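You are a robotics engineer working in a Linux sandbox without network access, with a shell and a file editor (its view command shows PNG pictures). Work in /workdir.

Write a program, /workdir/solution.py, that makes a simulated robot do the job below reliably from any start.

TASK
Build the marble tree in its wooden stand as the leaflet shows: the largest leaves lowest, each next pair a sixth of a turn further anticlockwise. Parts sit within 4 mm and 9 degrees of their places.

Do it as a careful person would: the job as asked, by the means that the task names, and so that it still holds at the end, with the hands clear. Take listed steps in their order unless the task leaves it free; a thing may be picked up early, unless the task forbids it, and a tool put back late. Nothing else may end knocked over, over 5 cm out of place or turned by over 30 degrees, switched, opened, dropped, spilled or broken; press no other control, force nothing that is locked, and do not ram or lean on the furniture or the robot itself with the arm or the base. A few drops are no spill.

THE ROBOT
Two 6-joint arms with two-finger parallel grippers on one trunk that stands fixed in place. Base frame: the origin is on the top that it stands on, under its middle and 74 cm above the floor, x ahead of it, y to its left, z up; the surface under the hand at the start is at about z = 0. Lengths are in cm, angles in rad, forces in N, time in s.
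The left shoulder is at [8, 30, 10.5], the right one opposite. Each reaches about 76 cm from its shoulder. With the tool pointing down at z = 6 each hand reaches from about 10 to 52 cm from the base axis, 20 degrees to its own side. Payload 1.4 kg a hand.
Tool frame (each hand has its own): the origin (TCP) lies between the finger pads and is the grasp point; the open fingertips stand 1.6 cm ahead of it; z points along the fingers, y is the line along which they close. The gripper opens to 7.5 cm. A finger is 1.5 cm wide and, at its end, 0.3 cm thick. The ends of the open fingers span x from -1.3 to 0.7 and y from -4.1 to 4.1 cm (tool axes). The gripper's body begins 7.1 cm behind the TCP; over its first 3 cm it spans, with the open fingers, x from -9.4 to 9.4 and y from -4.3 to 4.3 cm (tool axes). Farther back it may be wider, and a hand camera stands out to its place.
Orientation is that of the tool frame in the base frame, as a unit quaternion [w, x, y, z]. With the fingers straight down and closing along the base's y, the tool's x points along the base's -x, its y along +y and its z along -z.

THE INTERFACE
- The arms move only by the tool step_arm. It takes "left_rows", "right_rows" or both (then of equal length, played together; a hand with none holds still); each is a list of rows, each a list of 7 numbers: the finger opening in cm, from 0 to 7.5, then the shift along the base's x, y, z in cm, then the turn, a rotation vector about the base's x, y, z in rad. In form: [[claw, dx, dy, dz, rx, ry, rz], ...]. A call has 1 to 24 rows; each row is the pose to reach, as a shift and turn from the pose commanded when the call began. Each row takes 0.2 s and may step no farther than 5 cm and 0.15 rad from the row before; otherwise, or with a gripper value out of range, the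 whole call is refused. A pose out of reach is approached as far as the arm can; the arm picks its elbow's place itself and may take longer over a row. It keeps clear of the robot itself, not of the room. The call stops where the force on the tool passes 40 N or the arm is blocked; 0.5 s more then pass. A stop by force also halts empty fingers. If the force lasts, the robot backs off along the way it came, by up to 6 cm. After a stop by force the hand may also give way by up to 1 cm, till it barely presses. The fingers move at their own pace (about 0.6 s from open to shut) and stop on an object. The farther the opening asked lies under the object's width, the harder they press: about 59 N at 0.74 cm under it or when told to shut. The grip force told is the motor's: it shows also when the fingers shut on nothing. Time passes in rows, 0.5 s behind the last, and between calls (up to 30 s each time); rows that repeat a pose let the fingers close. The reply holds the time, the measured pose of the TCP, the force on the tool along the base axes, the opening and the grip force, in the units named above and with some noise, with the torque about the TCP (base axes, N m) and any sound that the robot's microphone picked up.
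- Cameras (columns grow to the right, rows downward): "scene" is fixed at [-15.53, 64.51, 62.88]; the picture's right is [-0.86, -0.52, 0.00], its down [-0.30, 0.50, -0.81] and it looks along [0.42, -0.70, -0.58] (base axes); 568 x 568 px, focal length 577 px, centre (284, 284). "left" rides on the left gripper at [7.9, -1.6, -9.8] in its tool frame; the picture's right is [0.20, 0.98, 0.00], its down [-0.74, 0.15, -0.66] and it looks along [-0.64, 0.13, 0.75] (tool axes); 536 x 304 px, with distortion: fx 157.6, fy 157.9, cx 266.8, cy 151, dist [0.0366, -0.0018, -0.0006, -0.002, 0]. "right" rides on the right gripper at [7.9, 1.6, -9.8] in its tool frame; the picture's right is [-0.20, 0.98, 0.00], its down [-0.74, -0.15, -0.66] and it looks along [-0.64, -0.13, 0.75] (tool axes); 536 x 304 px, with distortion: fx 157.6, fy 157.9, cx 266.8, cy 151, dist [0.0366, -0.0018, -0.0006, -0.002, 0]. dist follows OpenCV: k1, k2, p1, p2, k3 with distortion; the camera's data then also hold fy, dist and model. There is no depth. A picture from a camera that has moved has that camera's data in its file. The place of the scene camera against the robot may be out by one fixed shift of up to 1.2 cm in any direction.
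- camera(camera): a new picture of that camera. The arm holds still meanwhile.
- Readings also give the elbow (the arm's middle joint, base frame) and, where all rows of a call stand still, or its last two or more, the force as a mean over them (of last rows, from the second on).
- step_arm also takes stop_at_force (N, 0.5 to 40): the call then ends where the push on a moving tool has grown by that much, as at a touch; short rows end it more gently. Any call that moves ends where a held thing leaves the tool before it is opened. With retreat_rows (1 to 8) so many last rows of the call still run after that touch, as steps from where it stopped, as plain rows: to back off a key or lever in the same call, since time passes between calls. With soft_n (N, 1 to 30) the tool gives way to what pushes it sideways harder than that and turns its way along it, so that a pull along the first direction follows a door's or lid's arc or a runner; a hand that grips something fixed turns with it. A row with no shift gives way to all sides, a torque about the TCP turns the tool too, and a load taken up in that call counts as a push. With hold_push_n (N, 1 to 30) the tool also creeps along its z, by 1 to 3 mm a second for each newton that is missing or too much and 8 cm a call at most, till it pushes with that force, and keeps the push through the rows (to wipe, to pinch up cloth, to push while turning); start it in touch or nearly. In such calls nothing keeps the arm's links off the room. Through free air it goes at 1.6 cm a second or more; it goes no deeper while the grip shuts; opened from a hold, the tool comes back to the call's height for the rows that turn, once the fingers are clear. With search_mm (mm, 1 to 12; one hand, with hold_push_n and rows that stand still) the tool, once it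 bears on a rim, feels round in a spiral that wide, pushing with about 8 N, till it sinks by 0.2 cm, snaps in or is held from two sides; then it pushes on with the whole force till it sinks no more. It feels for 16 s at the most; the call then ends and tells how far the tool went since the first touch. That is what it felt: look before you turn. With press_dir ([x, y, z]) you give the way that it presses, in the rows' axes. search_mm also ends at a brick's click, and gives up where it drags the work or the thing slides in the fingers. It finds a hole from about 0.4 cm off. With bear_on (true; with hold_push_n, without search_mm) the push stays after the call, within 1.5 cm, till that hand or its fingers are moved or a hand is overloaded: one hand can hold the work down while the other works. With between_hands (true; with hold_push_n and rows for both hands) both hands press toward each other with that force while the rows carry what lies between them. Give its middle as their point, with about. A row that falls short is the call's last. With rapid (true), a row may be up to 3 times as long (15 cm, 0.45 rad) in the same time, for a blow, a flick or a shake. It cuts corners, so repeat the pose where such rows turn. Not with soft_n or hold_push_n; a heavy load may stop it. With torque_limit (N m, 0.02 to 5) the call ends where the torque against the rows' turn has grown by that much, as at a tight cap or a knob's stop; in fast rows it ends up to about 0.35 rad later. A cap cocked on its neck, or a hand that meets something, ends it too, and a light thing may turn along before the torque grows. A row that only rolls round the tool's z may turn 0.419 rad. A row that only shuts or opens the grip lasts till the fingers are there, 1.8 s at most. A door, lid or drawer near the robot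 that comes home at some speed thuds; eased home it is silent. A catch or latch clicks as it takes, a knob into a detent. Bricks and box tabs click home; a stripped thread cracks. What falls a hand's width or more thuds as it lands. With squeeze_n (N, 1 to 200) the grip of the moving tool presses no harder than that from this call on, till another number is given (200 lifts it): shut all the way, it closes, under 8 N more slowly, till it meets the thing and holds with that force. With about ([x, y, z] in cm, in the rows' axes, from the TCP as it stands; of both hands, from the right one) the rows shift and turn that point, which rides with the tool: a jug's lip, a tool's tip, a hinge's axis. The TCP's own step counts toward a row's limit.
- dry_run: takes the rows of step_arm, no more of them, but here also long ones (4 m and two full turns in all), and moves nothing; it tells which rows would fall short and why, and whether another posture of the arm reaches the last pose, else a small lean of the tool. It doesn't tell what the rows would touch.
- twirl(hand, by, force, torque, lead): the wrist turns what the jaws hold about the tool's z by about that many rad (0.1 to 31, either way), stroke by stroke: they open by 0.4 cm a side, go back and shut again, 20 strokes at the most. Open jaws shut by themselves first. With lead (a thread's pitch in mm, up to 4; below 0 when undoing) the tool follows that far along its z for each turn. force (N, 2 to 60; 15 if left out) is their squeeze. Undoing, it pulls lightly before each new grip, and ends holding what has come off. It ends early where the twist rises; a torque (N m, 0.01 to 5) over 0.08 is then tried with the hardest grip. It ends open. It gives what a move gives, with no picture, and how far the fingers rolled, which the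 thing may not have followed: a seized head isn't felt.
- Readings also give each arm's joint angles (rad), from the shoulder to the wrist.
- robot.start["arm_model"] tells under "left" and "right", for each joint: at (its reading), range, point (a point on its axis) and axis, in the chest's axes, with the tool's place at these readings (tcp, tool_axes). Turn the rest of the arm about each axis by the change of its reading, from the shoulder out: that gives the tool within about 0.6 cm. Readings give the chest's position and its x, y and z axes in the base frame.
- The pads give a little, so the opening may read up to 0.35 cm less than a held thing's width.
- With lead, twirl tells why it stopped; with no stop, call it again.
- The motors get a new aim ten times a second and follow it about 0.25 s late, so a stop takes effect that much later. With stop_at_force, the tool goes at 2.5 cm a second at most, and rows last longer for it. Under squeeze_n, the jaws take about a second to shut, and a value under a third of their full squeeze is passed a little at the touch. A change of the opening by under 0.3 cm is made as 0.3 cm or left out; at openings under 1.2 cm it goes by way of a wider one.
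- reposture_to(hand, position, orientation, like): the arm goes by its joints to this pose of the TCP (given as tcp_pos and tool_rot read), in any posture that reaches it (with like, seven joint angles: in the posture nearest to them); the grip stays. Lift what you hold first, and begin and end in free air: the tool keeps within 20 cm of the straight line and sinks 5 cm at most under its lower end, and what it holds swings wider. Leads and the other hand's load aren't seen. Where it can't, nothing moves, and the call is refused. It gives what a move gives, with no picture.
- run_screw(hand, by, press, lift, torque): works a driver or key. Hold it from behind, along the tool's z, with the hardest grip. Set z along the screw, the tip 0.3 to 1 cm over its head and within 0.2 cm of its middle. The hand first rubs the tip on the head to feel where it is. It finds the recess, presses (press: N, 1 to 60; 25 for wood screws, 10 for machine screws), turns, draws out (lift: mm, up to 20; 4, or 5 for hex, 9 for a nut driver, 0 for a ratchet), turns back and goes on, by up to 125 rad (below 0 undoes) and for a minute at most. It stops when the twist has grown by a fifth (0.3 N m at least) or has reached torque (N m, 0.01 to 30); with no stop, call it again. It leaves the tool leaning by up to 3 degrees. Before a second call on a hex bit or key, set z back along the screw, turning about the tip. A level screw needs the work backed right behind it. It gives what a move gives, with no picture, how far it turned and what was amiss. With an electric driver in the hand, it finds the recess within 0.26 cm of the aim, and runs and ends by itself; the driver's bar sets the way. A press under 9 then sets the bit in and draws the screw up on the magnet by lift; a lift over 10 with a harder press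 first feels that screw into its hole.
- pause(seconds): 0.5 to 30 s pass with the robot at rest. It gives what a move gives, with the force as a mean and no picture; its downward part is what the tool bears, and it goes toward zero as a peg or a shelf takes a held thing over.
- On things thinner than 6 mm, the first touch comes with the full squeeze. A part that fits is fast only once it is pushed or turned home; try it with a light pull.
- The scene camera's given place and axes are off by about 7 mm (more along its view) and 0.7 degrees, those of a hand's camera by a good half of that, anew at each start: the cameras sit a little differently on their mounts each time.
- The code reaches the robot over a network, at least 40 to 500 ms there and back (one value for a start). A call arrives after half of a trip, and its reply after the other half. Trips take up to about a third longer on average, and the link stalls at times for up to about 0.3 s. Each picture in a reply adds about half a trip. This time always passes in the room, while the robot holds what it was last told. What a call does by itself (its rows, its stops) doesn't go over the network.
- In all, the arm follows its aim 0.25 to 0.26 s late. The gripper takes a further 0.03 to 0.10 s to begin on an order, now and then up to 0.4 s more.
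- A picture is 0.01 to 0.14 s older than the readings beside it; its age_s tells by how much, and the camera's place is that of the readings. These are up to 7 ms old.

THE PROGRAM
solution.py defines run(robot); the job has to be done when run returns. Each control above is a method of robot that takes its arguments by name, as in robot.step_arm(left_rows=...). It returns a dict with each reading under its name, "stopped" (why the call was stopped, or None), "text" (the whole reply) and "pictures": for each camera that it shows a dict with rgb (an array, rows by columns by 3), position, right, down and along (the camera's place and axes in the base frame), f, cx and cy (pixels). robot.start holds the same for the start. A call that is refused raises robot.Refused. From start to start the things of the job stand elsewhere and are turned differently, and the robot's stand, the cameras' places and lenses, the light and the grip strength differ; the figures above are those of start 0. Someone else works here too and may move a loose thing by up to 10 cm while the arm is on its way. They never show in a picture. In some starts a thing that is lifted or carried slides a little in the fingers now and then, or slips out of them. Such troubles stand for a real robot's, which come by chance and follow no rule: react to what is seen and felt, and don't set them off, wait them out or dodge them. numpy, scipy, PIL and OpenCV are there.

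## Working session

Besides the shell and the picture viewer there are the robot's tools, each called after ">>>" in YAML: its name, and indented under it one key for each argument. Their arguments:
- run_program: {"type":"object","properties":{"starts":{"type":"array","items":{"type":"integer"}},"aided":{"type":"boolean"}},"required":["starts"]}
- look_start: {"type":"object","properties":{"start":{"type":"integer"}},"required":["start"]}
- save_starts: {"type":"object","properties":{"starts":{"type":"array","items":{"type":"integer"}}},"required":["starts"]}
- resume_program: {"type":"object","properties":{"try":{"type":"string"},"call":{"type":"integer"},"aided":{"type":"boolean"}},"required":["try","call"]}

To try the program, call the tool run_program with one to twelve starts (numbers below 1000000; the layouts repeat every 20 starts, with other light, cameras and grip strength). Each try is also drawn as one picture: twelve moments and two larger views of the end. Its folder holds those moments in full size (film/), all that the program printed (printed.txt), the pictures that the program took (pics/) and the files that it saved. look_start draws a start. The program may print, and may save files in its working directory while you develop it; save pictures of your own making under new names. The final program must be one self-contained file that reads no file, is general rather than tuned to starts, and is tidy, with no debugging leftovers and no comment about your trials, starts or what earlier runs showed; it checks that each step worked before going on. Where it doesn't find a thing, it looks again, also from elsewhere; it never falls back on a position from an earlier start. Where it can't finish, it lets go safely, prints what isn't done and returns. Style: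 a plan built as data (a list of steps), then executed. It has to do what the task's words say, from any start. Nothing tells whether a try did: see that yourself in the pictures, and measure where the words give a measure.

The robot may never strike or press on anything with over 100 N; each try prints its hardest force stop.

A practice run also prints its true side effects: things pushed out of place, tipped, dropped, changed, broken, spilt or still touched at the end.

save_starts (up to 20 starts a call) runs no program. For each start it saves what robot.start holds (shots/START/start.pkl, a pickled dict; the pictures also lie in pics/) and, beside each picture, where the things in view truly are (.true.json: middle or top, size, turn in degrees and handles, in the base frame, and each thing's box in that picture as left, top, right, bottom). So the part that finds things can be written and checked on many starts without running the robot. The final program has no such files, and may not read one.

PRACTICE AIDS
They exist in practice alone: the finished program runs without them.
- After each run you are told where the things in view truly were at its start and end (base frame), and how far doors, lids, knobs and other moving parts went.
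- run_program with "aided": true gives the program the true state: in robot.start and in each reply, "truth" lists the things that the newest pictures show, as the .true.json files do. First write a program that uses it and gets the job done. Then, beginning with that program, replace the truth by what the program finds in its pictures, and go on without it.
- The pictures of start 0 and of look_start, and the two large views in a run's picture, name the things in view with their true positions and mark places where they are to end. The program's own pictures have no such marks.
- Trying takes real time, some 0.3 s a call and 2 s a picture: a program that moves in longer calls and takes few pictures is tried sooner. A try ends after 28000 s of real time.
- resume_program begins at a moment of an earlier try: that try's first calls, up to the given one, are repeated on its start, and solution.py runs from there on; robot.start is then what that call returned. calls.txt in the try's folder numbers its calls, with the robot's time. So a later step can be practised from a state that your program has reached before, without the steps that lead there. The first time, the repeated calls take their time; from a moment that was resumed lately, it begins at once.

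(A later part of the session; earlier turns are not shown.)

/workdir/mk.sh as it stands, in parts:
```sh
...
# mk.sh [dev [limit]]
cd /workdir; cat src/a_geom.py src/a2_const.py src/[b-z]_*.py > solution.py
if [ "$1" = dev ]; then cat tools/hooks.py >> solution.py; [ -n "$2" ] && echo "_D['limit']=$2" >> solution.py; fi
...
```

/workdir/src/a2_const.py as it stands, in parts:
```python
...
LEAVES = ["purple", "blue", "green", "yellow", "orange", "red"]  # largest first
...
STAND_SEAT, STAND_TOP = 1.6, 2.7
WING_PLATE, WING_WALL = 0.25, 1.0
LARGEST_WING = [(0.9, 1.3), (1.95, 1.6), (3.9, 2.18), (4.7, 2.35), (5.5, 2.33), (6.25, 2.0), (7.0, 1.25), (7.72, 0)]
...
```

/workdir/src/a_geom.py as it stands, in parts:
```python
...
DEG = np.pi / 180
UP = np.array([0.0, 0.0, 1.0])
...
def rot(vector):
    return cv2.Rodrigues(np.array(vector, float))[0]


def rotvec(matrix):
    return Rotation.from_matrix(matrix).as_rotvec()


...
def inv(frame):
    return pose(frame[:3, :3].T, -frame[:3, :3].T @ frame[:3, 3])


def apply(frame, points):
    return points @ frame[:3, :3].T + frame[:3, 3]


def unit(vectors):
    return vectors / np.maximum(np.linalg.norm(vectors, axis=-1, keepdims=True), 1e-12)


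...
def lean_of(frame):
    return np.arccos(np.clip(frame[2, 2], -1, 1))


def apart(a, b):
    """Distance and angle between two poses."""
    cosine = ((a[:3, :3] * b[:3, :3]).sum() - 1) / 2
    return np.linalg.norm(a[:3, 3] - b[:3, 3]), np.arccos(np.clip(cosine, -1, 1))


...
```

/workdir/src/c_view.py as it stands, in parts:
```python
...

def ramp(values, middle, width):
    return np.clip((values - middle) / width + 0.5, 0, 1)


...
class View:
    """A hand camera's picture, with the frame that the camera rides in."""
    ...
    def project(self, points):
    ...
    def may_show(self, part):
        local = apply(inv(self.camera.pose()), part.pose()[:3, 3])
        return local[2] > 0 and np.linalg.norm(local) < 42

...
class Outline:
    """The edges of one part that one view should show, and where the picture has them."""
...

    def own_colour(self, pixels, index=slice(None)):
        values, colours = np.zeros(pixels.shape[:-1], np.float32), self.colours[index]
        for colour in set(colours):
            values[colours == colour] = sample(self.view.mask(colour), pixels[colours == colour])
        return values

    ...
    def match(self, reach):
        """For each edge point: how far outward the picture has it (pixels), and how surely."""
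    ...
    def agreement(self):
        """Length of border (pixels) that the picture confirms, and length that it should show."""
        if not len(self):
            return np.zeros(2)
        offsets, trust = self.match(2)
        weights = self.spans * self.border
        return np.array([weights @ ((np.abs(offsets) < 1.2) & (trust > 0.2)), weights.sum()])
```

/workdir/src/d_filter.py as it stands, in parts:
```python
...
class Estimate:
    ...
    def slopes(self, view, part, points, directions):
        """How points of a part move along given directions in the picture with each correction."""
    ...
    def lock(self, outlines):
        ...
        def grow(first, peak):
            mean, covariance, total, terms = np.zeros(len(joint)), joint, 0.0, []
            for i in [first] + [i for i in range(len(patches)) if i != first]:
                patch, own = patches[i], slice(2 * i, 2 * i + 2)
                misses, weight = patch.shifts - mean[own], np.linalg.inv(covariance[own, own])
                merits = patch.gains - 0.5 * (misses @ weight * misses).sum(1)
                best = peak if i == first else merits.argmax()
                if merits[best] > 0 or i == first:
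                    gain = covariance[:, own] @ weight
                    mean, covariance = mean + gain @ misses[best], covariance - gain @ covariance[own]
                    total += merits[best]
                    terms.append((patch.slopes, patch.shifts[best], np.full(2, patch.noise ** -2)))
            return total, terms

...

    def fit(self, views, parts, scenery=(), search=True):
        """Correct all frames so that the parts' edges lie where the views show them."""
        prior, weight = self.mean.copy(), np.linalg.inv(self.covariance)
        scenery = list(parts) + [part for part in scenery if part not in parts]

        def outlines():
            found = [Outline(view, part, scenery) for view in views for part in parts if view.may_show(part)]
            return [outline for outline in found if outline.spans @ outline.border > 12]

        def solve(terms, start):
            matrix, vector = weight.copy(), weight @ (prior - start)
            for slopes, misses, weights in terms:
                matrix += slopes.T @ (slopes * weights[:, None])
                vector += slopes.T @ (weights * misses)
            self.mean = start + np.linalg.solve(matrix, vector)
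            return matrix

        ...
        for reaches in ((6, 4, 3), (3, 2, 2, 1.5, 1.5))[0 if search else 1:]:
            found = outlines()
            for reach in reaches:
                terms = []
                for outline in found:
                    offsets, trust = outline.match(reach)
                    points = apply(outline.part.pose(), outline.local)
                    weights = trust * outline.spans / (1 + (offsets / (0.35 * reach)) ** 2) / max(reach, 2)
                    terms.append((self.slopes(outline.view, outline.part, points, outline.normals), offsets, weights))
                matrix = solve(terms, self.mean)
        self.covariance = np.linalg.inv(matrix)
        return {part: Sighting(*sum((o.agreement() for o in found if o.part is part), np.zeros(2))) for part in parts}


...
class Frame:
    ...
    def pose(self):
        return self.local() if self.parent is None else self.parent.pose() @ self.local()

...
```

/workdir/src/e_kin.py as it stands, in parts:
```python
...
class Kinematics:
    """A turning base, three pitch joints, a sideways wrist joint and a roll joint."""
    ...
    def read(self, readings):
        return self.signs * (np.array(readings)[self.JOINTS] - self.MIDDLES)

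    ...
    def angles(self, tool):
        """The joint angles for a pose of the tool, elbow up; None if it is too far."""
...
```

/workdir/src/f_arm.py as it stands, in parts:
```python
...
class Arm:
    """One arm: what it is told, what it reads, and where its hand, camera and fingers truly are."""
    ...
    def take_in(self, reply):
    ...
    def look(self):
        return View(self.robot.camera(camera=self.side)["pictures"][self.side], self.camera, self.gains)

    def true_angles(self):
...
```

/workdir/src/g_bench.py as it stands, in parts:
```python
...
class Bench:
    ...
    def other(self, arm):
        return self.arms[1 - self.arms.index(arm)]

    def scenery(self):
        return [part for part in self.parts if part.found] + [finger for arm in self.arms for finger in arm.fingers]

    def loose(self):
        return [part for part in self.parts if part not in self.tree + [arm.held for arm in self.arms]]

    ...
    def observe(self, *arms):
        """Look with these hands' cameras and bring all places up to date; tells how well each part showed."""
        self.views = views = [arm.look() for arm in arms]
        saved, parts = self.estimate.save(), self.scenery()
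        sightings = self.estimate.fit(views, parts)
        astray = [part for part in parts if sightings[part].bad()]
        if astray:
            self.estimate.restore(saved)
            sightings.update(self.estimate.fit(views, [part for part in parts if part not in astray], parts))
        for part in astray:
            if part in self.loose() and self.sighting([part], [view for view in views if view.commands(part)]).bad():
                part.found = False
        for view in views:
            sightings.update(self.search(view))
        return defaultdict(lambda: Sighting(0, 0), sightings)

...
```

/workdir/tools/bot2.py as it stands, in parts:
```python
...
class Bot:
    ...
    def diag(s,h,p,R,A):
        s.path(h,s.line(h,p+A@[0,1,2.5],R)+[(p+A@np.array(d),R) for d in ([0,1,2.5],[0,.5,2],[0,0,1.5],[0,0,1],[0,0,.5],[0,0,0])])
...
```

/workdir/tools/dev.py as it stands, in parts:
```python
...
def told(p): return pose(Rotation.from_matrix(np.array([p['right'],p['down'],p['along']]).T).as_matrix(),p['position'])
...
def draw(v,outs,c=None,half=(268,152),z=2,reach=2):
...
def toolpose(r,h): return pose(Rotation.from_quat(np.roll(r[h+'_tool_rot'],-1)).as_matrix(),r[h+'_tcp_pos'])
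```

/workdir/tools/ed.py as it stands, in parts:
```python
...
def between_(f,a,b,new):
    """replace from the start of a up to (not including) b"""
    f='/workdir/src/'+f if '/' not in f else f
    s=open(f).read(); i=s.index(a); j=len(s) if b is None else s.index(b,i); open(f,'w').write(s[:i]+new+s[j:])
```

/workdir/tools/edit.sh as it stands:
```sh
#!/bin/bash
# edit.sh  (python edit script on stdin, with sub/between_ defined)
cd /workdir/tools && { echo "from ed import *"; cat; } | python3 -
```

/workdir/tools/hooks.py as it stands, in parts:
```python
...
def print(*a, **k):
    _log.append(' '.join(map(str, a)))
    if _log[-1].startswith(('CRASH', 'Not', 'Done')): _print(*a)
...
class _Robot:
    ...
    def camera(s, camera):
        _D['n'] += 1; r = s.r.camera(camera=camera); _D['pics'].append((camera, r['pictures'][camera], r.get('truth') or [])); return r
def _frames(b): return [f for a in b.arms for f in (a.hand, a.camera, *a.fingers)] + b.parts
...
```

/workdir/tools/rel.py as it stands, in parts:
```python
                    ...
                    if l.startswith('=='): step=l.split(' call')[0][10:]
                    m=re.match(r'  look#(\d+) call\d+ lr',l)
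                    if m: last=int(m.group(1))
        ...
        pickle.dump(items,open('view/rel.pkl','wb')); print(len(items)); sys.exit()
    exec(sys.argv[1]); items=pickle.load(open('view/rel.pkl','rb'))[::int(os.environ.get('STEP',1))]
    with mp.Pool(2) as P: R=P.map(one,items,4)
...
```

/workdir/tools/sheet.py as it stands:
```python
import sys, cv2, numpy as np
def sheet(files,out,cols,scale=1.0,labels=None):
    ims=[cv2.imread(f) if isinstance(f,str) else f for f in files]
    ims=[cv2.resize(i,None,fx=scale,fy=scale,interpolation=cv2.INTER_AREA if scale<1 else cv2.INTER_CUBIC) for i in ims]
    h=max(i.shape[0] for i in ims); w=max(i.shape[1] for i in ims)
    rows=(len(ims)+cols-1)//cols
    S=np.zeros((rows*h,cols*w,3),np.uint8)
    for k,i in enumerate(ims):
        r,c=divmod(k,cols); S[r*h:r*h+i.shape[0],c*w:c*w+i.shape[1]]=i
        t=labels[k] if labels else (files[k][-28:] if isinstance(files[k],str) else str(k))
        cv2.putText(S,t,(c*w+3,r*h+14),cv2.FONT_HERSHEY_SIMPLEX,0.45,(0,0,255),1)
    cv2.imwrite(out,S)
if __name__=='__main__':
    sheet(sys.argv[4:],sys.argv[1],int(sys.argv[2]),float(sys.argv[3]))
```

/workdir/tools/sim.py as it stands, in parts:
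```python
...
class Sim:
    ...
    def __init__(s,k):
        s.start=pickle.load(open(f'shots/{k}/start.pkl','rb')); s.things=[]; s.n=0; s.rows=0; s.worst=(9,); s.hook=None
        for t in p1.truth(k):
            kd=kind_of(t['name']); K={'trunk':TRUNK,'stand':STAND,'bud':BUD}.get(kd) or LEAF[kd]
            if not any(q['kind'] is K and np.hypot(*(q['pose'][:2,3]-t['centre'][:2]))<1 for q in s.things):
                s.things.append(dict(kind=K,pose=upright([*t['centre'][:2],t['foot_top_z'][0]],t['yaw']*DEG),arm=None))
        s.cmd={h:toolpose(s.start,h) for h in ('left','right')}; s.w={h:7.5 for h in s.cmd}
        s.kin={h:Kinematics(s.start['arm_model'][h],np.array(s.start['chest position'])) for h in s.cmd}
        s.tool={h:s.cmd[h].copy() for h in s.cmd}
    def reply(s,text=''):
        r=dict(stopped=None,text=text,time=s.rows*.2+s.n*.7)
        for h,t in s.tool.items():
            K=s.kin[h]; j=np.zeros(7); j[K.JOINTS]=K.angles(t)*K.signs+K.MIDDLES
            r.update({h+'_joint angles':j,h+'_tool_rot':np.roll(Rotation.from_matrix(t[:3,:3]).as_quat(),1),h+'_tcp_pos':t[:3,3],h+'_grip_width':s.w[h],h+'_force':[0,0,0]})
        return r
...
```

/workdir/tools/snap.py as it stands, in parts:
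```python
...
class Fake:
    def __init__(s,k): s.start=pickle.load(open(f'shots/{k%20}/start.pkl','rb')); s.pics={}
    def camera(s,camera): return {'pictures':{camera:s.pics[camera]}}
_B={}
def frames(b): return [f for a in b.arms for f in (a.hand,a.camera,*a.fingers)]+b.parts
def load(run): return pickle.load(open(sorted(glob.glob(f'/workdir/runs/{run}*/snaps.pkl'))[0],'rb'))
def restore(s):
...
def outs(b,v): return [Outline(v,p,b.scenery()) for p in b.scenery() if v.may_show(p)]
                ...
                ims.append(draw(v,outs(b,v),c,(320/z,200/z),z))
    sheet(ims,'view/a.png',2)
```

```bash
cd /workdir && tools/edit.sh <<'E'
sub('d_filter.py','''            for slopes, misses, weights in terms:
                matrix += slopes.T @ (slopes * weights[:, None])
                vector += slopes.T @ (weights * misses)
''','''            for slopes, misses, weights, slack in terms:
                columns = np.c_[slopes, misses, slack]
                sums, own = columns.T @ (columns * weights[:, None]), len(vector) + 1
                sums = sums[:own, :own] - sums[:own, own:] @ np.linalg.solve(
                    sums[own:, own:] + np.eye(slack.shape[1]), sums[own:, :own])
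                matrix += sums[:-1, :-1]
                vector += sums[:-1, -1]
''')
sub('d_filter.py','np.full(2, patch.noise ** -2)))','np.full(2, patch.noise ** -2), np.zeros((2, 1))))')
sub('d_filter.py','''                    terms.append((self.slopes(outline.view, outline.part, points, outline.normals), offsets, weights))
''','''                    slopes = self.slopes(outline.view, outline.part, points, outline.normals)
                    terms.append((slopes, offsets, weights, outline.slack(outline.part in focus)))
''')
sub('d_filter.py','scenery=(), search=True):','scenery=(), search=True, focus=()):')
sub('c_view.py','''    def own_colour(self''','''    def slack(self, in_focus):
        """How the whole outline may be off without the part being so: shifted, scaled and swollen (pixels)."""
        pixels = self.pixels() - self.view.project(self.part.pose()[:3, 3])
        shift_, scale, swell = SLACK[in_focus]
        return np.c_[shift_ * self.normals, scale * (pixels * self.normals).sum(1), swell * self.border]

    def own_colour(self''')
sub('c_view.py','''def ramp(''','''SLACK = {True: (0.1, 0.015, 0.4), False: (0.7, 0.015, 0.4)}


def ramp(''')
sub('g_bench.py','''        sightings = self.estimate.fit(views, parts)
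''','''        focus = [part for arm in self.arms for part in (arm.held, *arm.fingers)] + self.tree[-2:] if len(arms) > 1 else parts
        sightings = self.estimate.fit(views, parts, focus=focus)
''')
sub('g_bench.py',"if part not in astray], parts))","if part not in astray], parts, focus=focus))")
sub('/workdir/tools/rel.py',"exec(sys.argv[1]); items","exec(sys.argv[1],vars(dev)); items")
E
export OMP_NUM_THREADS=1 OPENBLAS_NUM_THREADS=1; N=4 python3 tools/rel.py "pass"; N=4 python3 tools/rel.py "SLACK[True]=(.2,.03,.5); SLACK[False]=(2,.03,.5)"
```

```text
trunk 54 mean [-0.   -0.    0.04 -0.5 ] sd [0.05 0.04 0.04 0.85] |h| 50/90/max [0.06 0.09 0.12] >.14: 0 (was 0 ) seen10% [0.85 0.8  0.69]
leaf 54 mean [-0.02  0.01  0.03  0.36] sd [0.05 0.06 0.05 0.64] |h| 50/90/max [0.07 0.12 0.13] >.14: 0 (was 4 ) seen10% [0.79 0.73 0.82]
bud 7 mean [0.   0.02 0.06 0.66] sd [0.04 0.05 0.03 0.54] |h| 50/90/max [0.07 0.11 0.11] >.14: 0 (was 2 ) seen10% [0.86 0.93 0.88]
022_start12:84 the red leaves [-0.12 -0.06  0.07  0.71 21.65  0.96  0.92  0.94]
022_start0:54 the yellow leaves [-0.11 -0.08 -0.05 -0.87 22.1   0.87  0.96  0.82]
022_start1:15 the purple leaves [-0.02  0.13  0.07  0.58 22.03  0.78  0.8   0.94]
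022_start7:106 the orange leaves [ 0.    0.12  0.    1.4  21.86  0.99  0.9   0.89]
trunk 54 mean [-0.01 -0.    0.04 -0.49] sd [0.05 0.04 0.04 0.84] |h| 50/90/max [0.06 0.09 0.11] >.14: 0 (was 0 ) seen10% [0.85 0.81 0.7 ]
leaf 54 mean [-0.01  0.01  0.02  0.36] sd [0.05 0.06 0.05 0.64] |h| 50/90/max [0.07 0.11 0.13] >.14: 0 (was 4 ) seen10% [0.8  0.72 0.82]
bud 7 mean [0.   0.02 0.06 0.67] sd [0.05 0.05 0.03 0.54] |h| 50/90/max [0.07 0.11 0.11] >.14: 0 (was 2 ) seen10% [0.84 0.95 0.89]
022_start12:84 the red leaves [-0.12 -0.06  0.07  0.74 21.64  0.96  0.92  0.94]
022_start1:15 the purple leaves [-0.02  0.13  0.07  0.78 22.02  0.8   0.82  0.93]
022_start0:54 the yellow leaves [-0.1  -0.07 -0.05 -0.91 22.11  0.89  0.96  0.82]
022_start7:106 the orange leaves [ 0.01  0.12  0.    1.34 21.86  0.99  0.9   0.9 ]
```

```bash
cd /workdir && tools/edit.sh <<'E'
sub('d_filter.py','search=True, focus=()):','search=True, aside=()):')
sub('d_filter.py','outline.slack(outline.part in focus)','outline.slack(outline.part in aside)')
sub('c_view.py','''SLACK = {True: (0.1, 0.015, 0.4), False: (0.7, 0.015, 0.4)}


''','')
between_('c_view.py','    def slack(self','    def own_colour','''    def slack(self, aside):
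        """How the whole outline may be off without the part being so: shifted, scaled and swollen (pixels)."""
        outward = ((self.pixels() - self.view.project(self.part.pose()[:3, 3])) * self.normals).sum(1)
        return np.c_[(1.2 if aside else 0.15) * self.normals, 0.025 * outward, 0.5 * self.border]

''')
between_('g_bench.py','        focus = [part','        astray = ','''        chief = [part for arm in self.arms for part in (arm.held, *arm.fingers)] + self.tree[-2:]
        aside = [part for part in self.tree + self.loose() if part not in chief and any(arm.held for arm in arms)]
        sightings = self.estimate.fit(views, parts, aside=aside)
''')
sub('g_bench.py',"parts, focus=focus))","parts, aside=aside))")
E
for d in runs/022_*; do grep -B3 -E "does not show|not where it was" $d/debug.txt | grep -E "look#|REL|Trouble" | awk -v d=${d#runs/022_} '/look#/{n=$1; sub(/.*\|/,"");l=$0} /REL/{r=$0; sub(/lean.*/,"",r); gsub(/ +/," ",r)} /Trouble/{print d,n,$3,$4,"|",substr(l,1,70),r; r=""}'; done
```

```text
start0 look#26 tree does | 291/299 186/251 192/198 160/402  REL [-0.06 -0.11 0.14 0.22] 
start0 look#39 green leaf | 286/296 202/272 39/106 108/378  REL [ 0.03 -0.03 -0.05 0.23] 
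start0 look#66 trunk piece |   look#66 call350 r sta0.68 pur0.63 blu0.94 gre0.88 yel0.89 ora0.95 bu 
start1 look#59 trunk piece |   look#59 call289 r sta0.68 pur0.45 blu0.80 gre0.75 yel0.72 ora0.95 bu 
start12 look#13 purple leaf | 295/341 142/148 70/144 142/154  REL [0.02 0.02 0.08 0.43] 
start12 look#35 tree does | 57/70 157/316 71/71 267/288  REL [ 0.01 0.07 -0.01 -0.99] 
start12 look#37 tree does | 77/84 180/370 72/74 283/302  REL [ 0.01 0.03 0.05 -1.04] 
start12 look#47 tree does | 161/169 182/199 184/218 148/366  REL [-0.11 0.07 0.1 0.01] 
start2 look#2 stand is |   look#2 call8 r sta0.22 pur0.94 yel0.84 ora0.86 
start2 look#15 purple leaf | 269/354 144/156 100/221 191/219  REL [-0. 0.02 0.12 0.44] 
start2 look#16 purple leaf | 283/354 132/149 94/255 168/199  REL [0.11 0.02 0.04 1.18] 
start2 look#26 tree does | 60/65 136/287 61/72 285/343  REL [ 0.04 0.06 0.1 -1.58] 
start2 look#34 tree does | 203/210 148/228 228/237 107/221  REL [-0. 0.09 0.14 -0.49] 
start2 look#87 tree does | 61/72 81/268 77/90 141/179  REL [ 0.15 -0.02 0.1 0.74] 
start6 look#33 green leaf | 273/303 200/267 43/103 116/377  REL [ 0.12 0.02 -0.04 0.07] 
start7 look#8 tree does | 44/53 55/131 68/91 72/90  REL [ 0.13 0.01 0.07 -2.15] 
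start7 look#10 tree does | 82/97 51/111 78/91 75/90  REL [ 0.07 0.1 -0.01 -2.16] 
start7 look#13 tree does | 43/78 59/121 82/91 84/90  REL [ 0.15 0.05 0. -1.11] 
start7 look#28 tree does | 57/61 129/275 72/78 265/360  REL [ 0.05 -0. 0.17 -2.44] 
start7 look#31 tree does | 66/86 104/393 74/78 260/348  REL [ 0.07 0.02 0.14 -1.27] 
start7 look#60 green leaf | 287/299 222/275 31/113 78/373  REL [-0.04 -0.03 -0.02 1.37] 
start7 look#64 green leaf | 274/297 231/279 51/112 91/201  REL [0.02 0.08 0.03 1.32] 
start7 look#68 green leaf | 276/297 231/274 28/64 109/214  REL [-0. 0.03 0.02 0.89] 
start7 look#73 tree does | 273/295 224/276 67/125 77/392  REL [ 0.05 -0.06 -0.1 0.81] 
start7 look#81 tree does | 47/55 97/295 69/75 246/269  REL [ 0.05 -0.01 0.15 -2.17] 
start7 look#84 tree does | 41/66 104/349 68/75 235/265  REL [ 0.08 0.03 0.04 -1.25] 
start7 look#94 tree does | 208/228 226/263 113/168 62/162  REL [-0.13 0.1 0.11 0.19] 
start7 look#112 tree does | 44/68 66/160 72/77 213/239  REL [-0.01 -0.02 0.15 0.57] 
start7 look#128 tree does | 60/85 61/260 100/106 154/189  REL [0.03 0.06 0.1 1.59] 
start7 look#133 bud does | 34/71 77/265 106/108 143/198  REL [0.01 0.05 0.12 2.65] 
start8 look#8 tree does | 57/88 55/114 77/80 99/118  REL [ 0. -0.08 0.01 -1.05] 
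start8 look#36 tree does | 254/281 254/332 124/142 149/341  REL [ 0.09 0.11 -0.05 1.49] 
start8 look#66 tree does | 65/83 77/154 67/69 222/226  REL [ 0.07 0.06 0.06 -3.23] 
start9 look#2 stand is |   look#2 call8 r sta0.12 pur0.98 yel0.98 ora0.29 
start9 look#11 tree does | 42/78 52/105 72/83 82/87  REL [-0.02 -0.07 0.11 -1. ] 
start9 look#32 tree does | 188/199 138/212 205/224 116/241  REL [-0.09 0.02 0.18 -0.35] 
```

```bash
cd /workdir && cat > tools/s5.py <<'E'
from snap import *
# s5.py zoom run:look ...   watcher's crop round the peg (or whole single view)
z=float(sys.argv[1]); ims=[]
for a in sys.argv[2:]:
    r,i=a.split(':'); S=load(r); b,arms,T=restore(S[int(i)]); s=b.observe(*arms)
    held=[a for a in b.arms if a.held]
    v=b.views[b.arms.index(b.other(held[0]))] if len(arms)==2 and held else b.views[0]
    c=v.project(apply(b.tree[-1].pose(),1.5*UP)); zz=z if len(arms)==2 else z/2
    ims.append(draw(v,outs(b,v),c,(200/zz,150/zz),zz))
sheet(ims,'view/a.png',3)
E
python3 tools/s5.py 3.5 022_start7:60 022_start7:84 022_start2:87 022_start2:16 022_start9:2 022_start2:2 022_start8:36 022_start9:32 022_start7:10
```

```text
(no output)
```

View /workdir/view/a.png

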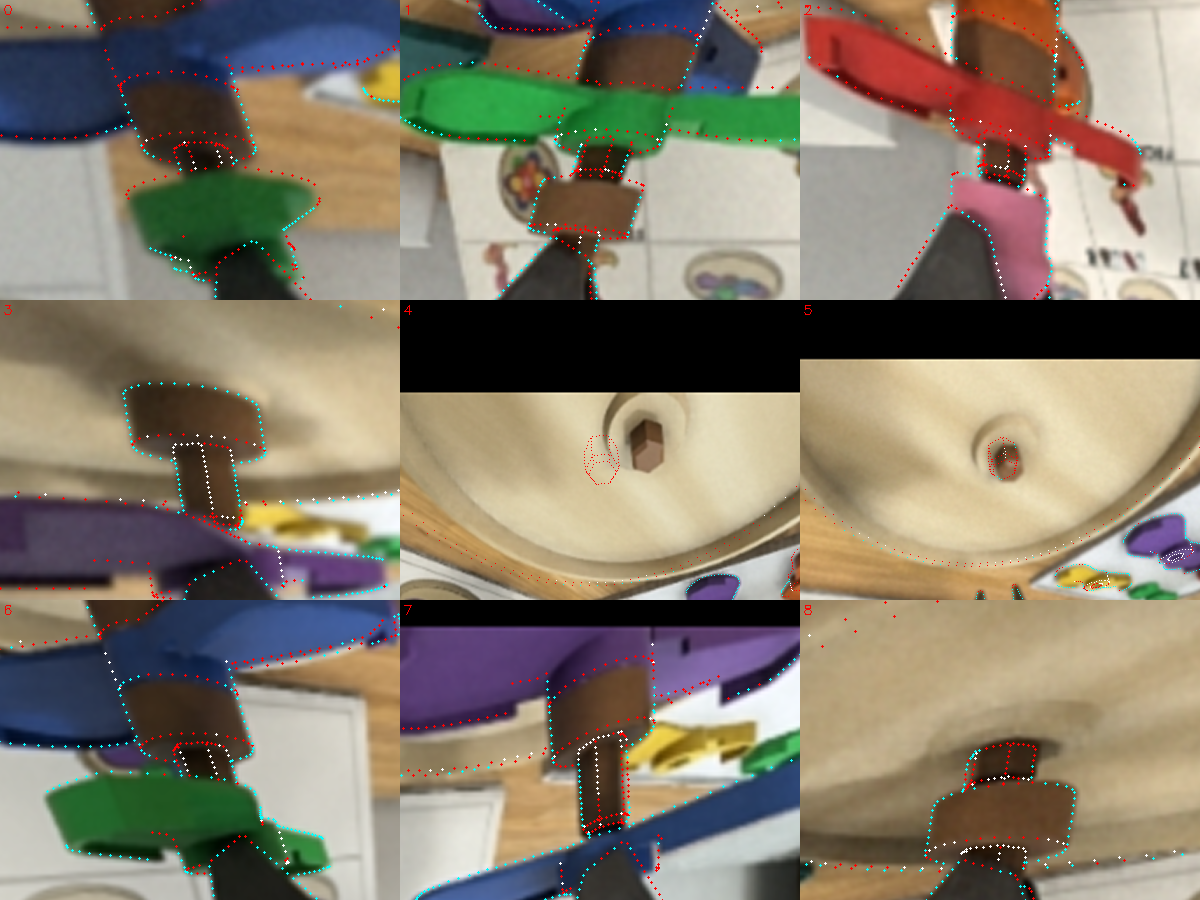

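```bash
cd /workdir && cat > tools/t6.py <<'E'
from snap import *
import re,multiprocessing as mp
V=[(2,1.2,.2),(2,1.6,.2),(2,1.2,.1),(2,1.6,.1),(2.5,1.9,.1),(2,1.6,.05)]
def ag(os_):
    out=[]
    for r,tol,tr in V:
        c=e=0
        for o in os_:
            if len(o): f,t=o.match(r); w=o.spans*o.border; c+=w@((abs(f)<tol)&(t>tr)); e+=w.sum()
        out.append(c/max(e,1))
    return out
def one(s):
    b,arms,T=restore(s); b.observe(*arms); arm=[a for a in b.arms if a.held][0]; w=b.views[b.arms.index(b.other(arm))]; rng=np.random.default_rng(s['n']); res=[]
    for parts in ([arm.held],b.tree[-2:]):
        O=[Outline(w,p,b.scenery()) for p in parts]; pos=ag(O); c=w.centre.copy(); a=rng.uniform(0,6.28); w.centre=c+4*np.array([np.cos(a),np.sin(a)]); neg=ag(O); w.centre=c; res.append([pos,neg])
    return res
items=[]
for d in sorted(glob.glob('runs/022_*')):
    S=pickle.load(open(d+'/snaps.pkl','rb')); last=None
    for l in open(d+'/debug.txt'):
        m=re.match(r'  look#(\d+) call\d+ lr',l)
        if m: last=int(m.group(1))
        if 'does not show' in l: items.append(S[last])
with mp.Pool(2) as P: R=np.array(P.map(one,items))
for i,v in enumerate(V): print(v,'held pos',np.percentile(R[:,0,0,i],[0,10,50]),'neg',np.percentile(R[:,0,1,i],[50,90,100]),'tree pos',np.percentile(R[:,1,0,i],[0,10,50]),'neg',np.percentile(R[:,1,1,i],[50,90,100]))
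E
export OMP_NUM_THREADS=1 OPENBLAS_NUM_THREADS=1; python3 tools/t6.py
```

```text
(2, 1.2, 0.2) held pos [0.32 0.42 0.67] neg [0.2  0.37 0.83] tree pos [0.21 0.27 0.43] neg [0.19 0.58 0.81]
(2, 1.6, 0.2) held pos [0.38 0.51 0.86] neg [0.27 0.46 0.87] tree pos [0.3  0.37 0.59] neg [0.25 0.66 0.9 ]
(2, 1.2, 0.1) held pos [0.33 0.44 0.71] neg [0.22 0.4  0.83] tree pos [0.21 0.27 0.45] neg [0.21 0.61 0.81]
(2, 1.6, 0.1) held pos [0.42 0.57 0.9 ] neg [0.29 0.57 0.87] tree pos [0.3  0.37 0.63] neg [0.28 0.7  0.9 ]
(2.5, 1.9, 0.1) held pos [0.47 0.63 0.91] neg [0.29 0.52 0.87] tree pos [0.38 0.46 0.72] neg [0.27 0.72 0.9 ]
(2, 1.6, 0.05) held pos [0.46 0.57 0.91] neg [0.3  0.64 0.87] tree pos [0.31 0.4  0.64] neg [0.32 0.72 0.92]
```

```bash
cd /workdir && cat > tools/t7.py <<'E'
from snap import *
ims=[]
for a in sys.argv[1:]:
    r,i=a.split(':'); S=load(r); b,arms,T=restore(S[int(i)]); s=b.observe(*arms)
    held=[a for a in b.arms if a.held]; v=b.views[b.arms.index(b.other(held[0]))]
    p=[q for q in b.tree if q.colour in LEAVES][-1]; c=v.project(apply(p.pose(),.5*UP))
    e=apply(inv(p.pose()),v.camera.pose()[:3,3]); t=[t for t in T if t['name']==p.kind.name][0]
    print(a,'eye in leaf',e,'est',p.pose()[:3,3],lean_of(p.pose())/DEG,'true',t['centre'],t['foot_top_z'],t['size'])
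    ims.append(draw(v,outs(b,v),c,(80,18),8))
sheet(ims,'view/a.png',1)
E
python3 tools/t7.py 022_start7:84 022_start2:87 022_start2:26
```

```text
022_start7:84 eye in leaf [-5.12 21.16  6.53] est [32.49 -6.78  8.25] 0.430633905134936 true [32.2, -6.9, 8.8] [8.2, 9.4] [13.0, 4.0, 1.2]
022_start2:87 eye in leaf [-5.67 21.27  6.3 ] est [28.55 -7.11 16.02] 0.31816191209959443 true [28.0, -7.7, 16.5] [15.9, 17.1] [9.4, 2.8, 1.2]
022_start2:26 eye in leaf [15.71 14.93  6.48] est [28.35 -6.97  2.99] 0.23843959191312705 true [28.0, -7.6, 3.6] [3.0, 4.2] [15.4, 4.7, 1.2]
```

View /workdir/view/a.png

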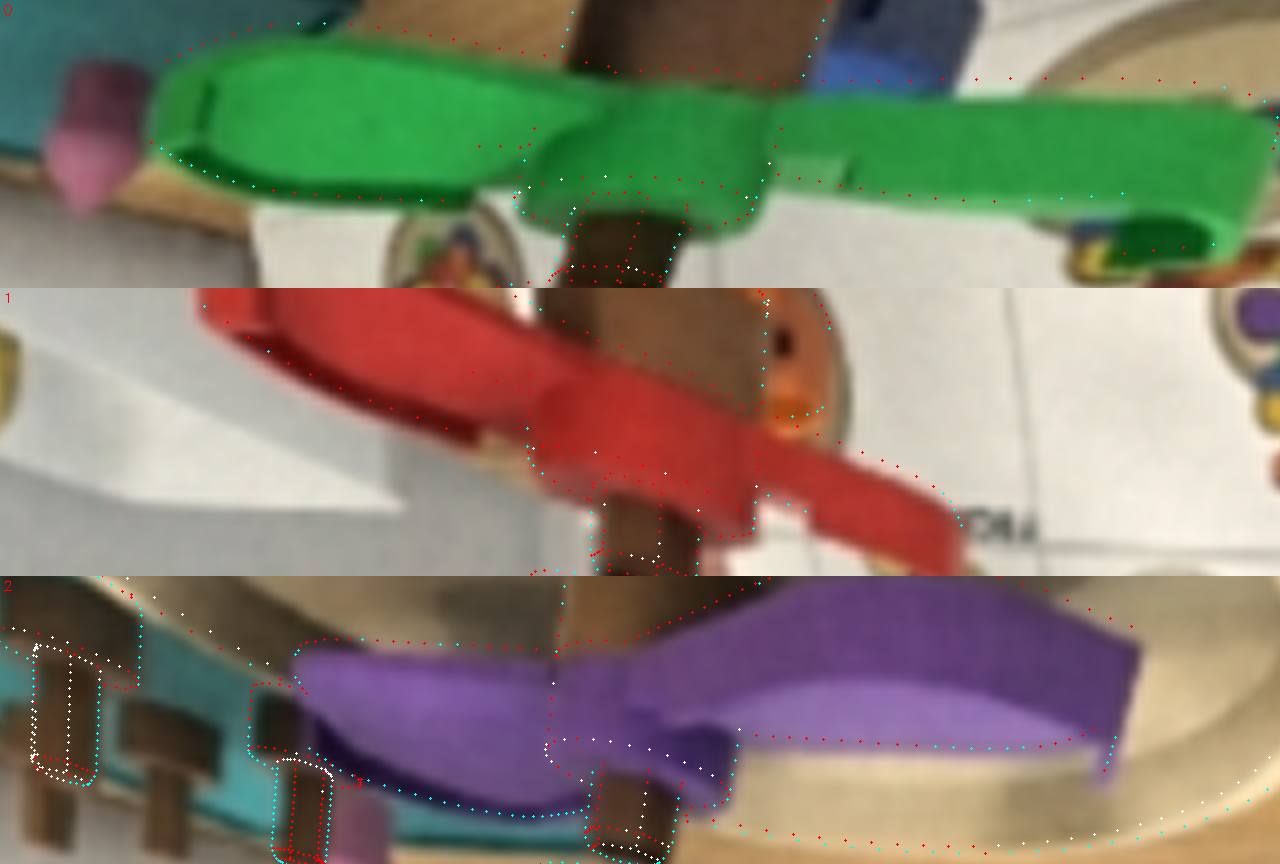

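```bash
cd /workdir && cat > tools/t8.py <<'E'
# regress leaf-shape residuals with free pose per sample
from snap import *
import multiprocessing as mp
NAMES=['hubB','hubT','hubR']+[f'{a}{k}' for a in ('botW','botP','plate','wall','outW','outP') for k in range(3)]
def one(item):
    tag,s=item; b,arms,T=restore(s); b.observe(*arms); out=[]
    for v in b.views:
        for p in b.parts:
            if p.colour not in LEAVES or not p.found: continue
            d=np.linalg.norm(v.camera.pose()[:3,3]-p.pose()[:3,3])
            if d>25 or not v.may_show(p): continue
            o=Outline(v,p,b.scenery())
            if o.spans@o.border<120: continue
            f,t=o.match(3.5); L=o.local; P=p.pose(); px=o.pixels()
            def mv(D): return ((v.project(apply(P,L+1e-3*D))-px)*o.normals).sum(1)/1e-3
            r=np.hypot(*L[:,:2].T); hub=r<1.42; half=p.shape.points[:,0].max(); seg=np.clip(((abs(L[:,0])-1)/(half-1)*3).astype(int),0,2); wside=L[:,0]*L[:,1]>0
            z=mv(np.tile(UP,(len(L),1))); rad=mv(np.c_[unit(L[:,:2]),0*r]); oy=mv(np.c_[0*r,np.sign(L[:,1]),0*r]); low=L[:,2]<WING_PLATE-.02; top=L[:,2]>.7
            cols=[z*hub*(L[:,2]<.01),z*hub*(L[:,2]>1.19),rad*hub]
            for m,w in ((z*low,wside),(z*low,~wside),(z*~low*~top,r>0),(z*top,r>0),(oy,wside),(oy,~wside)): cols+=[m*w*~hub*(seg==k) for k in range(3)]
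            N=np.array([mv(np.tile(e,(len(L),1)))*.3 for e in np.eye(3)]+[mv(np.cross(e,L))*.015 for e in np.eye(3)]+[.3+0*r]).T
            k=o.border&(t>.25); out.append((np.array(cols).T[k],N[k],f[k],(t*o.spans)[k],p.colour))
    return out
items=pickle.load(open('view/rel.pkl','rb'))
with mp.Pool(2) as P: R=[x for r in P.map(one,items,4) for x in r]
def solve(R):
    x=np.zeros(len(NAMES)); ns=[np.zeros(7) for _ in R]
    for it in range(6):
        H=np.eye(len(x))/.3**2; g=np.zeros(len(x)); keep=[]
        for (A,N,f,w,_),n in zip(R,ns):
            w=w/(1+((f-A@x-N@n)/(2 if it<2 else .7))**2)/6; K=np.linalg.solve(N.T@(N*w[:,None])+np.eye(7),(N*w[:,None]).T); keep.append(K)
            Ap=A-N@(K@A); H+=Ap.T@(A*w[:,None]); g+=Ap.T@(w*f)
        x=np.linalg.solve(H,g); ns=[K@(r[2]-r[0]@x) for K,r in zip(keep,R)]
    return x,np.sqrt(np.diag(np.linalg.inv(H))),np.mean([n[6]*.3 for n in ns])
for name,cs in (('all',LEAVES),('big',LEAVES[:2]),('small',LEAVES[4:])):
    x,sd,sw=solve([r for r in R if r[4] in cs]); print(name,'hub B,T,R',x[:3],'swell %.2f'%sw,' '.join(f'{NAMES[3+3*i][:-1]}{x[3+3*i:6+3*i]}' for i in range(6)),'maxsd %.2f'%sd.max())
E
export OMP_NUM_THREADS=1 OPENBLAS_NUM_THREADS=1; python3 tools/t8.py
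```

```text
all hub B,T,R [ 0.05  0.02 -0.01] swell -0.00 botW[0.05 0.05 0.04] botP[0.04 0.05 0.04] plate[0.06 0.01 0.06] wall[-0.02 -0.01 -0.02] outW[0.02 0.   0.03] outP[0.01 0.   0.03] maxsd 0.02
big hub B,T,R [ 0.05  0.01 -0.02] swell 0.00 botW[0.07 0.06 0.06] botP[0.06 0.06 0.04] plate[0.08 0.03 0.08] wall[-0.03 -0.01 -0.01] outW[0.02 0.   0.03] outP[0.   0.   0.03] maxsd 0.03
small hub B,T,R [ 0.02 -0.   -0.02] swell -0.00 botW[0.03 0.02 0.02] botP[0.03 0.04 0.03] plate[ 0.03 -0.01  0.02] wall[-0.02 -0.01 -0.01] outW[ 0.01 -0.01  0.01] outP[-0.01 -0.    0.02] maxsd 0.05
```

```bash
cd /workdir && cat > tools/t9.py <<'E'
from snap import *
r,i=sys.argv[1].split(':'); S=load(r); b,arms,T=restore(S[int(i)])
held=[a for a in b.arms if a.held][0]; w=b.other(held); p=[q for q in b.tree if q.colour in LEAVES][-1]
_m=Outline.match
def m(self,reach):
    f,t=_m(self,reach)
    if self.view.camera is w.camera and (self.part in (p,held.held)) and reach!=2.01:
        up=self.normals[:,1]<-.7; dn=self.normals[:,1]>.7; k=self.border
        print(self.part.colour[:3],reach,'up %.1f/%.2f dn %.1f/%.2f'%(np.median(f[up&k]),t[up&k].mean(),np.median(f[dn&k]),t[dn&k].mean()),end=' | ' if self.part is p else '\n')
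    return f,t
Outline.match=m
s=b.observe(*arms)
print(' '.join(f'{p.kind.name[:3] if p.kind else "f"}{v.confirmed:.0f}/{v.expected:.0f}' for p,v in s.items() if v.expected>0), [x[1].get('age_s') for x in S[int(i)]['pics']])
E
python3 tools/t9.py 022_start7:84
```

```text
gre 6 up -1.8/0.80 dn 1.5/0.90 | bro 6 up -1.4/0.86 dn 1.4/0.90
gre 4 up -1.7/0.80 dn 1.4/0.86 | bro 4 up -1.2/0.82 dn 1.2/0.91
gre 3 up -1.7/0.80 dn 1.4/0.85 | bro 3 up -1.3/0.78 dn 1.3/0.86
gre 3 up -1.6/0.80 dn 1.4/0.86 | bro 3 up -1.4/0.80 dn 1.3/0.86
gre 2 up -1.7/0.65 dn 1.3/0.84 | bro 2 up -1.4/0.82 dn 1.3/0.86
gre 2 up -1.7/0.65 dn 1.3/0.84 | bro 2 up -1.2/0.78 dn 1.3/0.85
gre 1.5 up -1.7/0.45 dn 0.9/0.69 | bro 1.5 up -1.2/0.78 dn 1.2/0.87
gre 1.5 up -1.7/0.42 dn 0.9/0.69 | bro 1.5 up -1.4/0.71 dn 1.3/0.86
gre 2 up -1.7/0.61 dn 1.3/0.84 | bro 2 up -1.4/0.81 dn 1.4/0.87
sta55/72 pur126/219 blu203/332 gre261/526 yel75/89 ora86/129 tru106/140 tru56/89 tru16/28 f161/195 f48/71 f98/126 f91/102 [0.124, 0.136]
```

```bash
cd /workdir && cat > tools/t10.py <<'E'
from snap import *
for run in sys.argv[1:]:
    S=load(run); D={'left':[],'right':[]}; M={}
    for i,s in enumerate(S):
        b,arms,T=restore(s)
        for a,(c,p,_) in zip(arms,s['pics']):
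            m=inv(a.hand.base)@told(p); M.setdefault(c,a.camera.base); d,an=apart(m,M[c]); D[c].append((d,an/DEG,i))
    for c,v in D.items():
        v=np.array(v); print(run,c,'cm',np.percentile(v[:,0],[50,90,100]),'deg',np.percentile(v[:,1],[50,90,100]),v[v[:,1]>.25][:,2].astype(int)[:14])
E
python3 tools/t10.py 022_start7 022_start2 022_start9
```

```text
022_start7 left cm [0.14 0.25 0.33] deg [0.16 0.3  0.54] [ 10  16  17  18  31  32  33  34  35  55  80  81 102 113]
022_start7 right cm [0.15 0.29 0.35] deg [0.1  0.18 0.33] [ 60  64  68  73 121]
022_start2 left cm [0.07 0.16 0.29] deg [0.13 0.2  0.26] [45 83]
022_start2 right cm [0.16 0.24 0.27] deg [0.1  0.21 0.35] [21 22 34 36 37 49]
022_start9 left cm [0.08 0.14 0.18] deg [0.12 0.18 0.28] [15 40]
022_start9 right cm [0.14 0.22 0.29] deg [0.18 0.31 0.37] [20 31 32 33 34 35 44 45 55 66 76 77 78 81]
```

```bash
cd /workdir && cat > tools/t10.py <<'E'
from snap import *
run=sys.argv[1]; S=load(run); C=pickle.load(open(f'runs/{run}/calls.pkl','rb'))
for i in range(78,87):
    s=S[i]; b,arms,T=restore(s)
    for a,(c,p,_) in zip(arms,s['pics']):
        r=[x for n,k,x in C if n<s['n']][-1]; nxt=[x for n,k,x in C if n>s['n']][0]
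        def f(H): m=inv(H)@told(p)@inv(a.camera.base); return np.r_[m[:3,3],rotvec(m[:3,:3])/DEG]
        print(i,c[0],'own',f(a.hand.base),'last reply',f(toolpose(r,c))[:3],'next',f(toolpose(nxt,c))[:3])
print(p['position'],p['right'],r['left_tcp_pos'],r['left_tool_rot'])
E
python3 tools/t10.py 022_start7
```

```text
78 r own [ 0.04 -0.02  0.05  0.01  0.02 -0.  ] last reply [ 0.04 -0.02  0.05] next [ 0.14 -0.08 -0.25]
79 l own [ 0.12 -0.02 -0.    0.17  0.01 -0.06] last reply [ 0.1   0.01 -0.01] next [ 0.08  0.02 -0.01]
79 r own [ 0.12 -0.08  0.01  0.01 -0.01 -0.06] last reply [ 0.12 -0.08  0.01] next [-0.51 -0.14 -0.62]
80 l own [ 0.2  -0.06  0.01  0.24  0.11 -0.02] last reply [0.1  0.02 0.02] next [ 0.08  0.02 -0.  ]
80 r own [ 0.13 -0.02 -0.01  0.03 -0.08  0.03] last reply [ 0.13 -0.02 -0.01] next [-0.15  0.22 -0.28]
81 l own [ 0.29 -0.08  0.01  0.29  0.2   0.02] last reply [ 0.12  0.01 -0.02] next [  5.82 -33.    -1.5 ]
81 r own [ 0.13 -0.04 -0.01  0.01  0.04  0.05] last reply [ 0.13 -0.04 -0.01] next [ 0.11 -0.03 -0.02]
82 l own [ 0.14 -0.   -0.05  0.02 -0.05 -0.05] last reply [ 0.12  0.01 -0.05] next [ 0.1   0.03 -0.07]
82 r own [ 0.12 -0.07  0.04  0.06 -0.09 -0.04] last reply [ 0.12 -0.07  0.04] next [-0.45 -0.16 -1.09]
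83 l own [ 0.19 -0.05 -0.01  0.14  0.01 -0.04] last reply [ 0.1   0.03 -0.04] next [ 0.09  0.01 -0.05]
83 r own [ 0.14 -0.04  0.01 -0.01  0.01 -0.09] last reply [ 0.14 -0.04  0.01] next [-0.08 -0.18 -0.5 ]
84 l own [ 0.25 -0.1   0.02  0.22  0.07 -0.05] last reply [ 0.1  -0.   -0.05] next [ 12.13 -34.98  -2.26]
84 r own [ 0.13 -0.03 -0.02  0.13 -0.02  0.05] last reply [ 0.13 -0.03 -0.02] next [ 0.09 -0.02 -0.05]
85 l own [ 0.12 -0.01 -0.    0.08 -0.04  0.01] last reply [ 0.1   0.01 -0.01] next [ 0.08  0.02 -0.01]
85 r own [ 0.16 -0.07 -0.03  0.02  0.06  0.01] last reply [ 0.16 -0.07 -0.03] next [-0.35 -0.04 -0.83]
86 l own [ 0.14 -0.02  0.    0.1  -0.02  0.02] last reply [ 0.1   0.01 -0.  ] next [ 0.09  0.01 -0.  ]
86 r own [ 0.14 -0.06  0.02  0.06  0.05  0.01] last reply [ 0.14 -0.06  0.02] next [-0.39 -0.11 -1.02]
[ 24.58 -15.46  19.96] [-0.71  0.7   0.05] [32.72, 5.12, 17.27] [0.49, 0.338, 0.775, -0.213]
```

```bash
cd /workdir && tools/edit.sh <<'E'
sub('f_arm.py','''        return View(self.robot.camera(camera=self.side)["pictures"][self.side], self.camera, self.gains)
''','''        reply = self.robot.camera(camera=self.side)
        self.take_in(reply)  # An arm at rest creeps.
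        return View(reply["pictures"][self.side], self.camera, self.gains)
''')
sub('/workdir/tools/hooks.py',"_D['pics'].append((camera, r['pictures'][camera], r.get('truth') or []))","_D['pics'].append((camera, dict(r['pictures'][camera], reply={a: b for a, b in r.items() if a.startswith(camera)}), r.get('truth') or []))")
sub('/workdir/tools/snap.py',"return {'pictures':{camera:s.pics[camera]}}","return {'pictures':{camera:s.pics[camera]},**s.pics[camera].get('reply',{})}\n_ti=Arm.take_in\nArm.take_in=lambda s,r:_ti(s,r) if s.side+'_tcp_pos' in r else None")
sub('c_view.py',"(np.abs(offsets) < 1.2) & (trust > 0.2)","(np.abs(offsets) < 1.3) & (trust > 0.15)")
sub('a2_const.py',"WING_PLATE, WING_WALL = 0.25, 1.0","WING_PLATE, WING_WALL = 0.28, 1.0")
E
grep -h -E "SHORT|DRY" runs/022_start5/debug.txt runs/022_start2/debug.txt runs/022_start6/debug.txt runs/022_start9/debug.txt | sed -E 's/[0-9.]+ cm and [0-9.]+ rad//; s/row [0-9, ]+//g; s/(SHORT|DRY) [0-9]+/\1/' | cut -c1-150 | sort | uniq -c | sort -rn | head -12; grep -h -c DRY runs/022_*/debug.txt | xargs
```

```text
      2    SHORT out of reach, approached as far as the arm can: (: joint 4 at its end (1 is at the shoulder); short by ) right joints allow a turn
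      2    SHORT out of reach, approached as far as the arm can: (: joint 4 at its end (1 is at the shoulder); short by ) right joints allow a tur
      2    SHORT out of reach, approached as far as the arm can: (: joint 4 at its end (1 is at the shoulder); short by ) right joints allow a tu
      1    SHORT out of reach, approached as far as the arm can: (: the arm would meet the robot's body; short by ) right joints allow a turn about
      1    SHORT out of reach, approached as far as the arm can: (: the arm would meet the other arm; short by ) right joints allow a turn about t
0 0 0 0 0 0 0 0 0 0
```

```bash
cd /workdir && cat > tools/t11.py <<'E'
from dev import *
for run in sys.argv[1:]:
    C=pickle.load(open(f'runs/{run}/calls.pkl','rb')); st=pickle.load(open(f'shots/{int(run.split("start")[1])%20}/start.pkl','rb'))
    for n,k,r in C:
        if 'out of reach' in r['text']:
            h=[x for x in k if x.endswith('rows')][0][:-5]; t=r['text']; K=Kinematics(st['arm_model'][h],np.array(st['chest position']))
            print(run[4:],n,h,len(k[h+'_rows']),t[t.index('out of reach')+47:].split('\n')[0][:150],K.read(r[h+'_joint angles']))
E
python3 tools/t11.py 022_start5 022_start2 022_start6; sed -n '/== put on trunk piece 3/,/== put on trunk piece 4/p' runs/022_start5/debug.txt | grep -E "^==|move|Trouble|Trying" | cut -c1-120
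```

```text
start5 200 right 24  row 3 (row 3: joint 4 at its end (1 is at the shoulder); short by 1.8 cm and 0.07 rad) [-0.44 -0.24  1.81  1.52 -0.08 -0.22]
start5 201 right 24  row 13 (row 13: joint 4 at its end (1 is at the shoulder); short by 1.4 cm and 0.07 rad) [-0.07 -0.68  1.62  1.52 -0.14 -0.51]
start5 202 right 24  row 1 (row 1: joint 4 at its end (1 is at the shoulder); short by 0.8 cm and 0.087 rad) [-0.08 -0.68  1.63  1.52 -0.14 -0.5 ]
start5 257 right 24  row 3 (row 3: joint 4 at its end (1 is at the shoulder); short by 2.6 cm and 0.07 rad) [-0.46 -0.26  1.82  1.53 -0.06 -0.22]
start5 258 right 24  row 1 (row 1: joint 4 at its end (1 is at the shoulder); short by 2.5 cm and 0.052 rad) [-0.47 -0.26  1.82  1.53 -0.06 -0.23]
start5 259 right 24  row 11 (row 11: joint 4 at its end (1 is at the shoulder); short by 1.9 cm and 0.07 rad) [-0.21 -0.76  1.92  1.52 -0.11 -0.5 ]
start2 59 right 19  row 4 (row 4: the arm would meet the robot's body; short by 1.8 cm and 0.14 rad) [ 0.32 -0.86  2.55  0.76 -0.88 -0.68]
start6 367 right 6  row 5 (row 5: the arm would meet the other arm; short by 2.4 cm and 0.035 rad) [ 0.5  -0.27  1.94  1.27  0.27  0.77]
== put on trunk piece 3 call144 t=260.4 real=364
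  move right cost 0.87 at [ 24.35 -38.71   0.37] tilt 25 heading -30 to [ 24.65 -13.67   6.79]
Trouble: there is no viewpoint.
Trouble: there is no viewpoint.
Trouble: there is no viewpoint.
  move right cost 1.66 at [ 22.72 -32.68   0.41] tilt 16 heading -30 to [ 24.66 -13.69   6.79]
== put on the green leaves call188 t=357.3 real=493
  move left cost 0.42 at [31.85 23.13  0.4 ] tilt 25 heading -105 to [ 24.73 -13.71   8.19]
Trying another viewpoint: the arm fell short.
Trying another viewpoint: there is no free way.
Trying another viewpoint: the arm fell short.
Trying another viewpoint: the arm fell short.
== put on trunk piece 4 call221 t=422.6 real=609
```

```bash
cd /workdir && cat > tools/t11.py <<'E'
from snap import *
run='022_start5'; C=pickle.load(open(f'runs/{run}/calls.pkl','rb')); st=pickle.load(open('shots/5/start.pkl','rb')); K=Kinematics(st['arm_model']['right'],np.array(st['chest position']))
cmd=toolpose(st,'right'); print(K.low,K.high)
for n,k,r in C:
    if 'right_rows' in k:
        P=[pose(rot(x[4:])@cmd[:3,:3],cmd[:3,3]+x[1:4]) for x in np.array(k['right_rows'])]
        if 186<n<204: print(n,[round(K.angles(p)[3],2) for p in P],'read',K.read(r['right_joint angles'])[3].round(2),K.angles(toolpose(r,'right'))[3].round(2))
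        cmd=toolpose(r,'right') if 'out of reach' in r['text'] or r['stopped'] else P[-1]
b,_,_=restore(load(run)[40]); print(b.estimate.mean[b.arms[1].hand.index][:12])
E
python3 tools/t11.py | sed 's/np.float64//g; s/[()]//g' | cut -c1-260
```

```text
[-2.58 -1.54  0.03 -1.54 -1.54 -2.06] [3.02 2.06 3.05 1.54 1.54 2.06]
189 [1.21, 1.2, 1.19, 1.19, 1.18, 1.18, 1.21, 1.23, 1.26, 1.29, 1.31, 1.34, 1.37, 1.4, 1.4] read 1.39 1.39
200 [1.46, 1.53, 1.6, 1.67, 1.74, 1.81, 1.88, 1.95, 2.02, 2.09, 2.16, 2.22, 2.29, 2.36, 2.43, 2.5, 2.57, 2.64, 2.71, 2.78, 2.85, 2.92, 2.99, 2.99] read 1.52 1.52
201 [1.5, 1.48, 1.45, 1.43, 1.41, 1.38, 1.36, 1.34, 1.31, 1.31, 1.4, 1.48, 1.56, 1.65, 1.73, 1.81, 1.89, 1.98, 2.06, 2.14, 2.23, 2.31, 2.39, 2.47] read 1.52 1.52
202 [1.55, 1.58, 1.61, 1.64, 1.68, 1.71, 1.74, 1.77, 1.8, 1.83, 1.86, 1.9, 1.93, 1.96, 1.99, 2.02, 2.05, 2.08, 2.12, 2.15, 2.18, 2.21, 2.24, 2.27] read 1.52 1.53
203 [1.43, 1.33, 1.23, 1.23, 1.23, 1.22, 1.21, 1.21, 1.21] read 1.22 1.22
[ 0.01 -0.    0.   -0.02  0.02 -0.01  0.   -0.01 -0.   -0.   -0.    0.  ]
```

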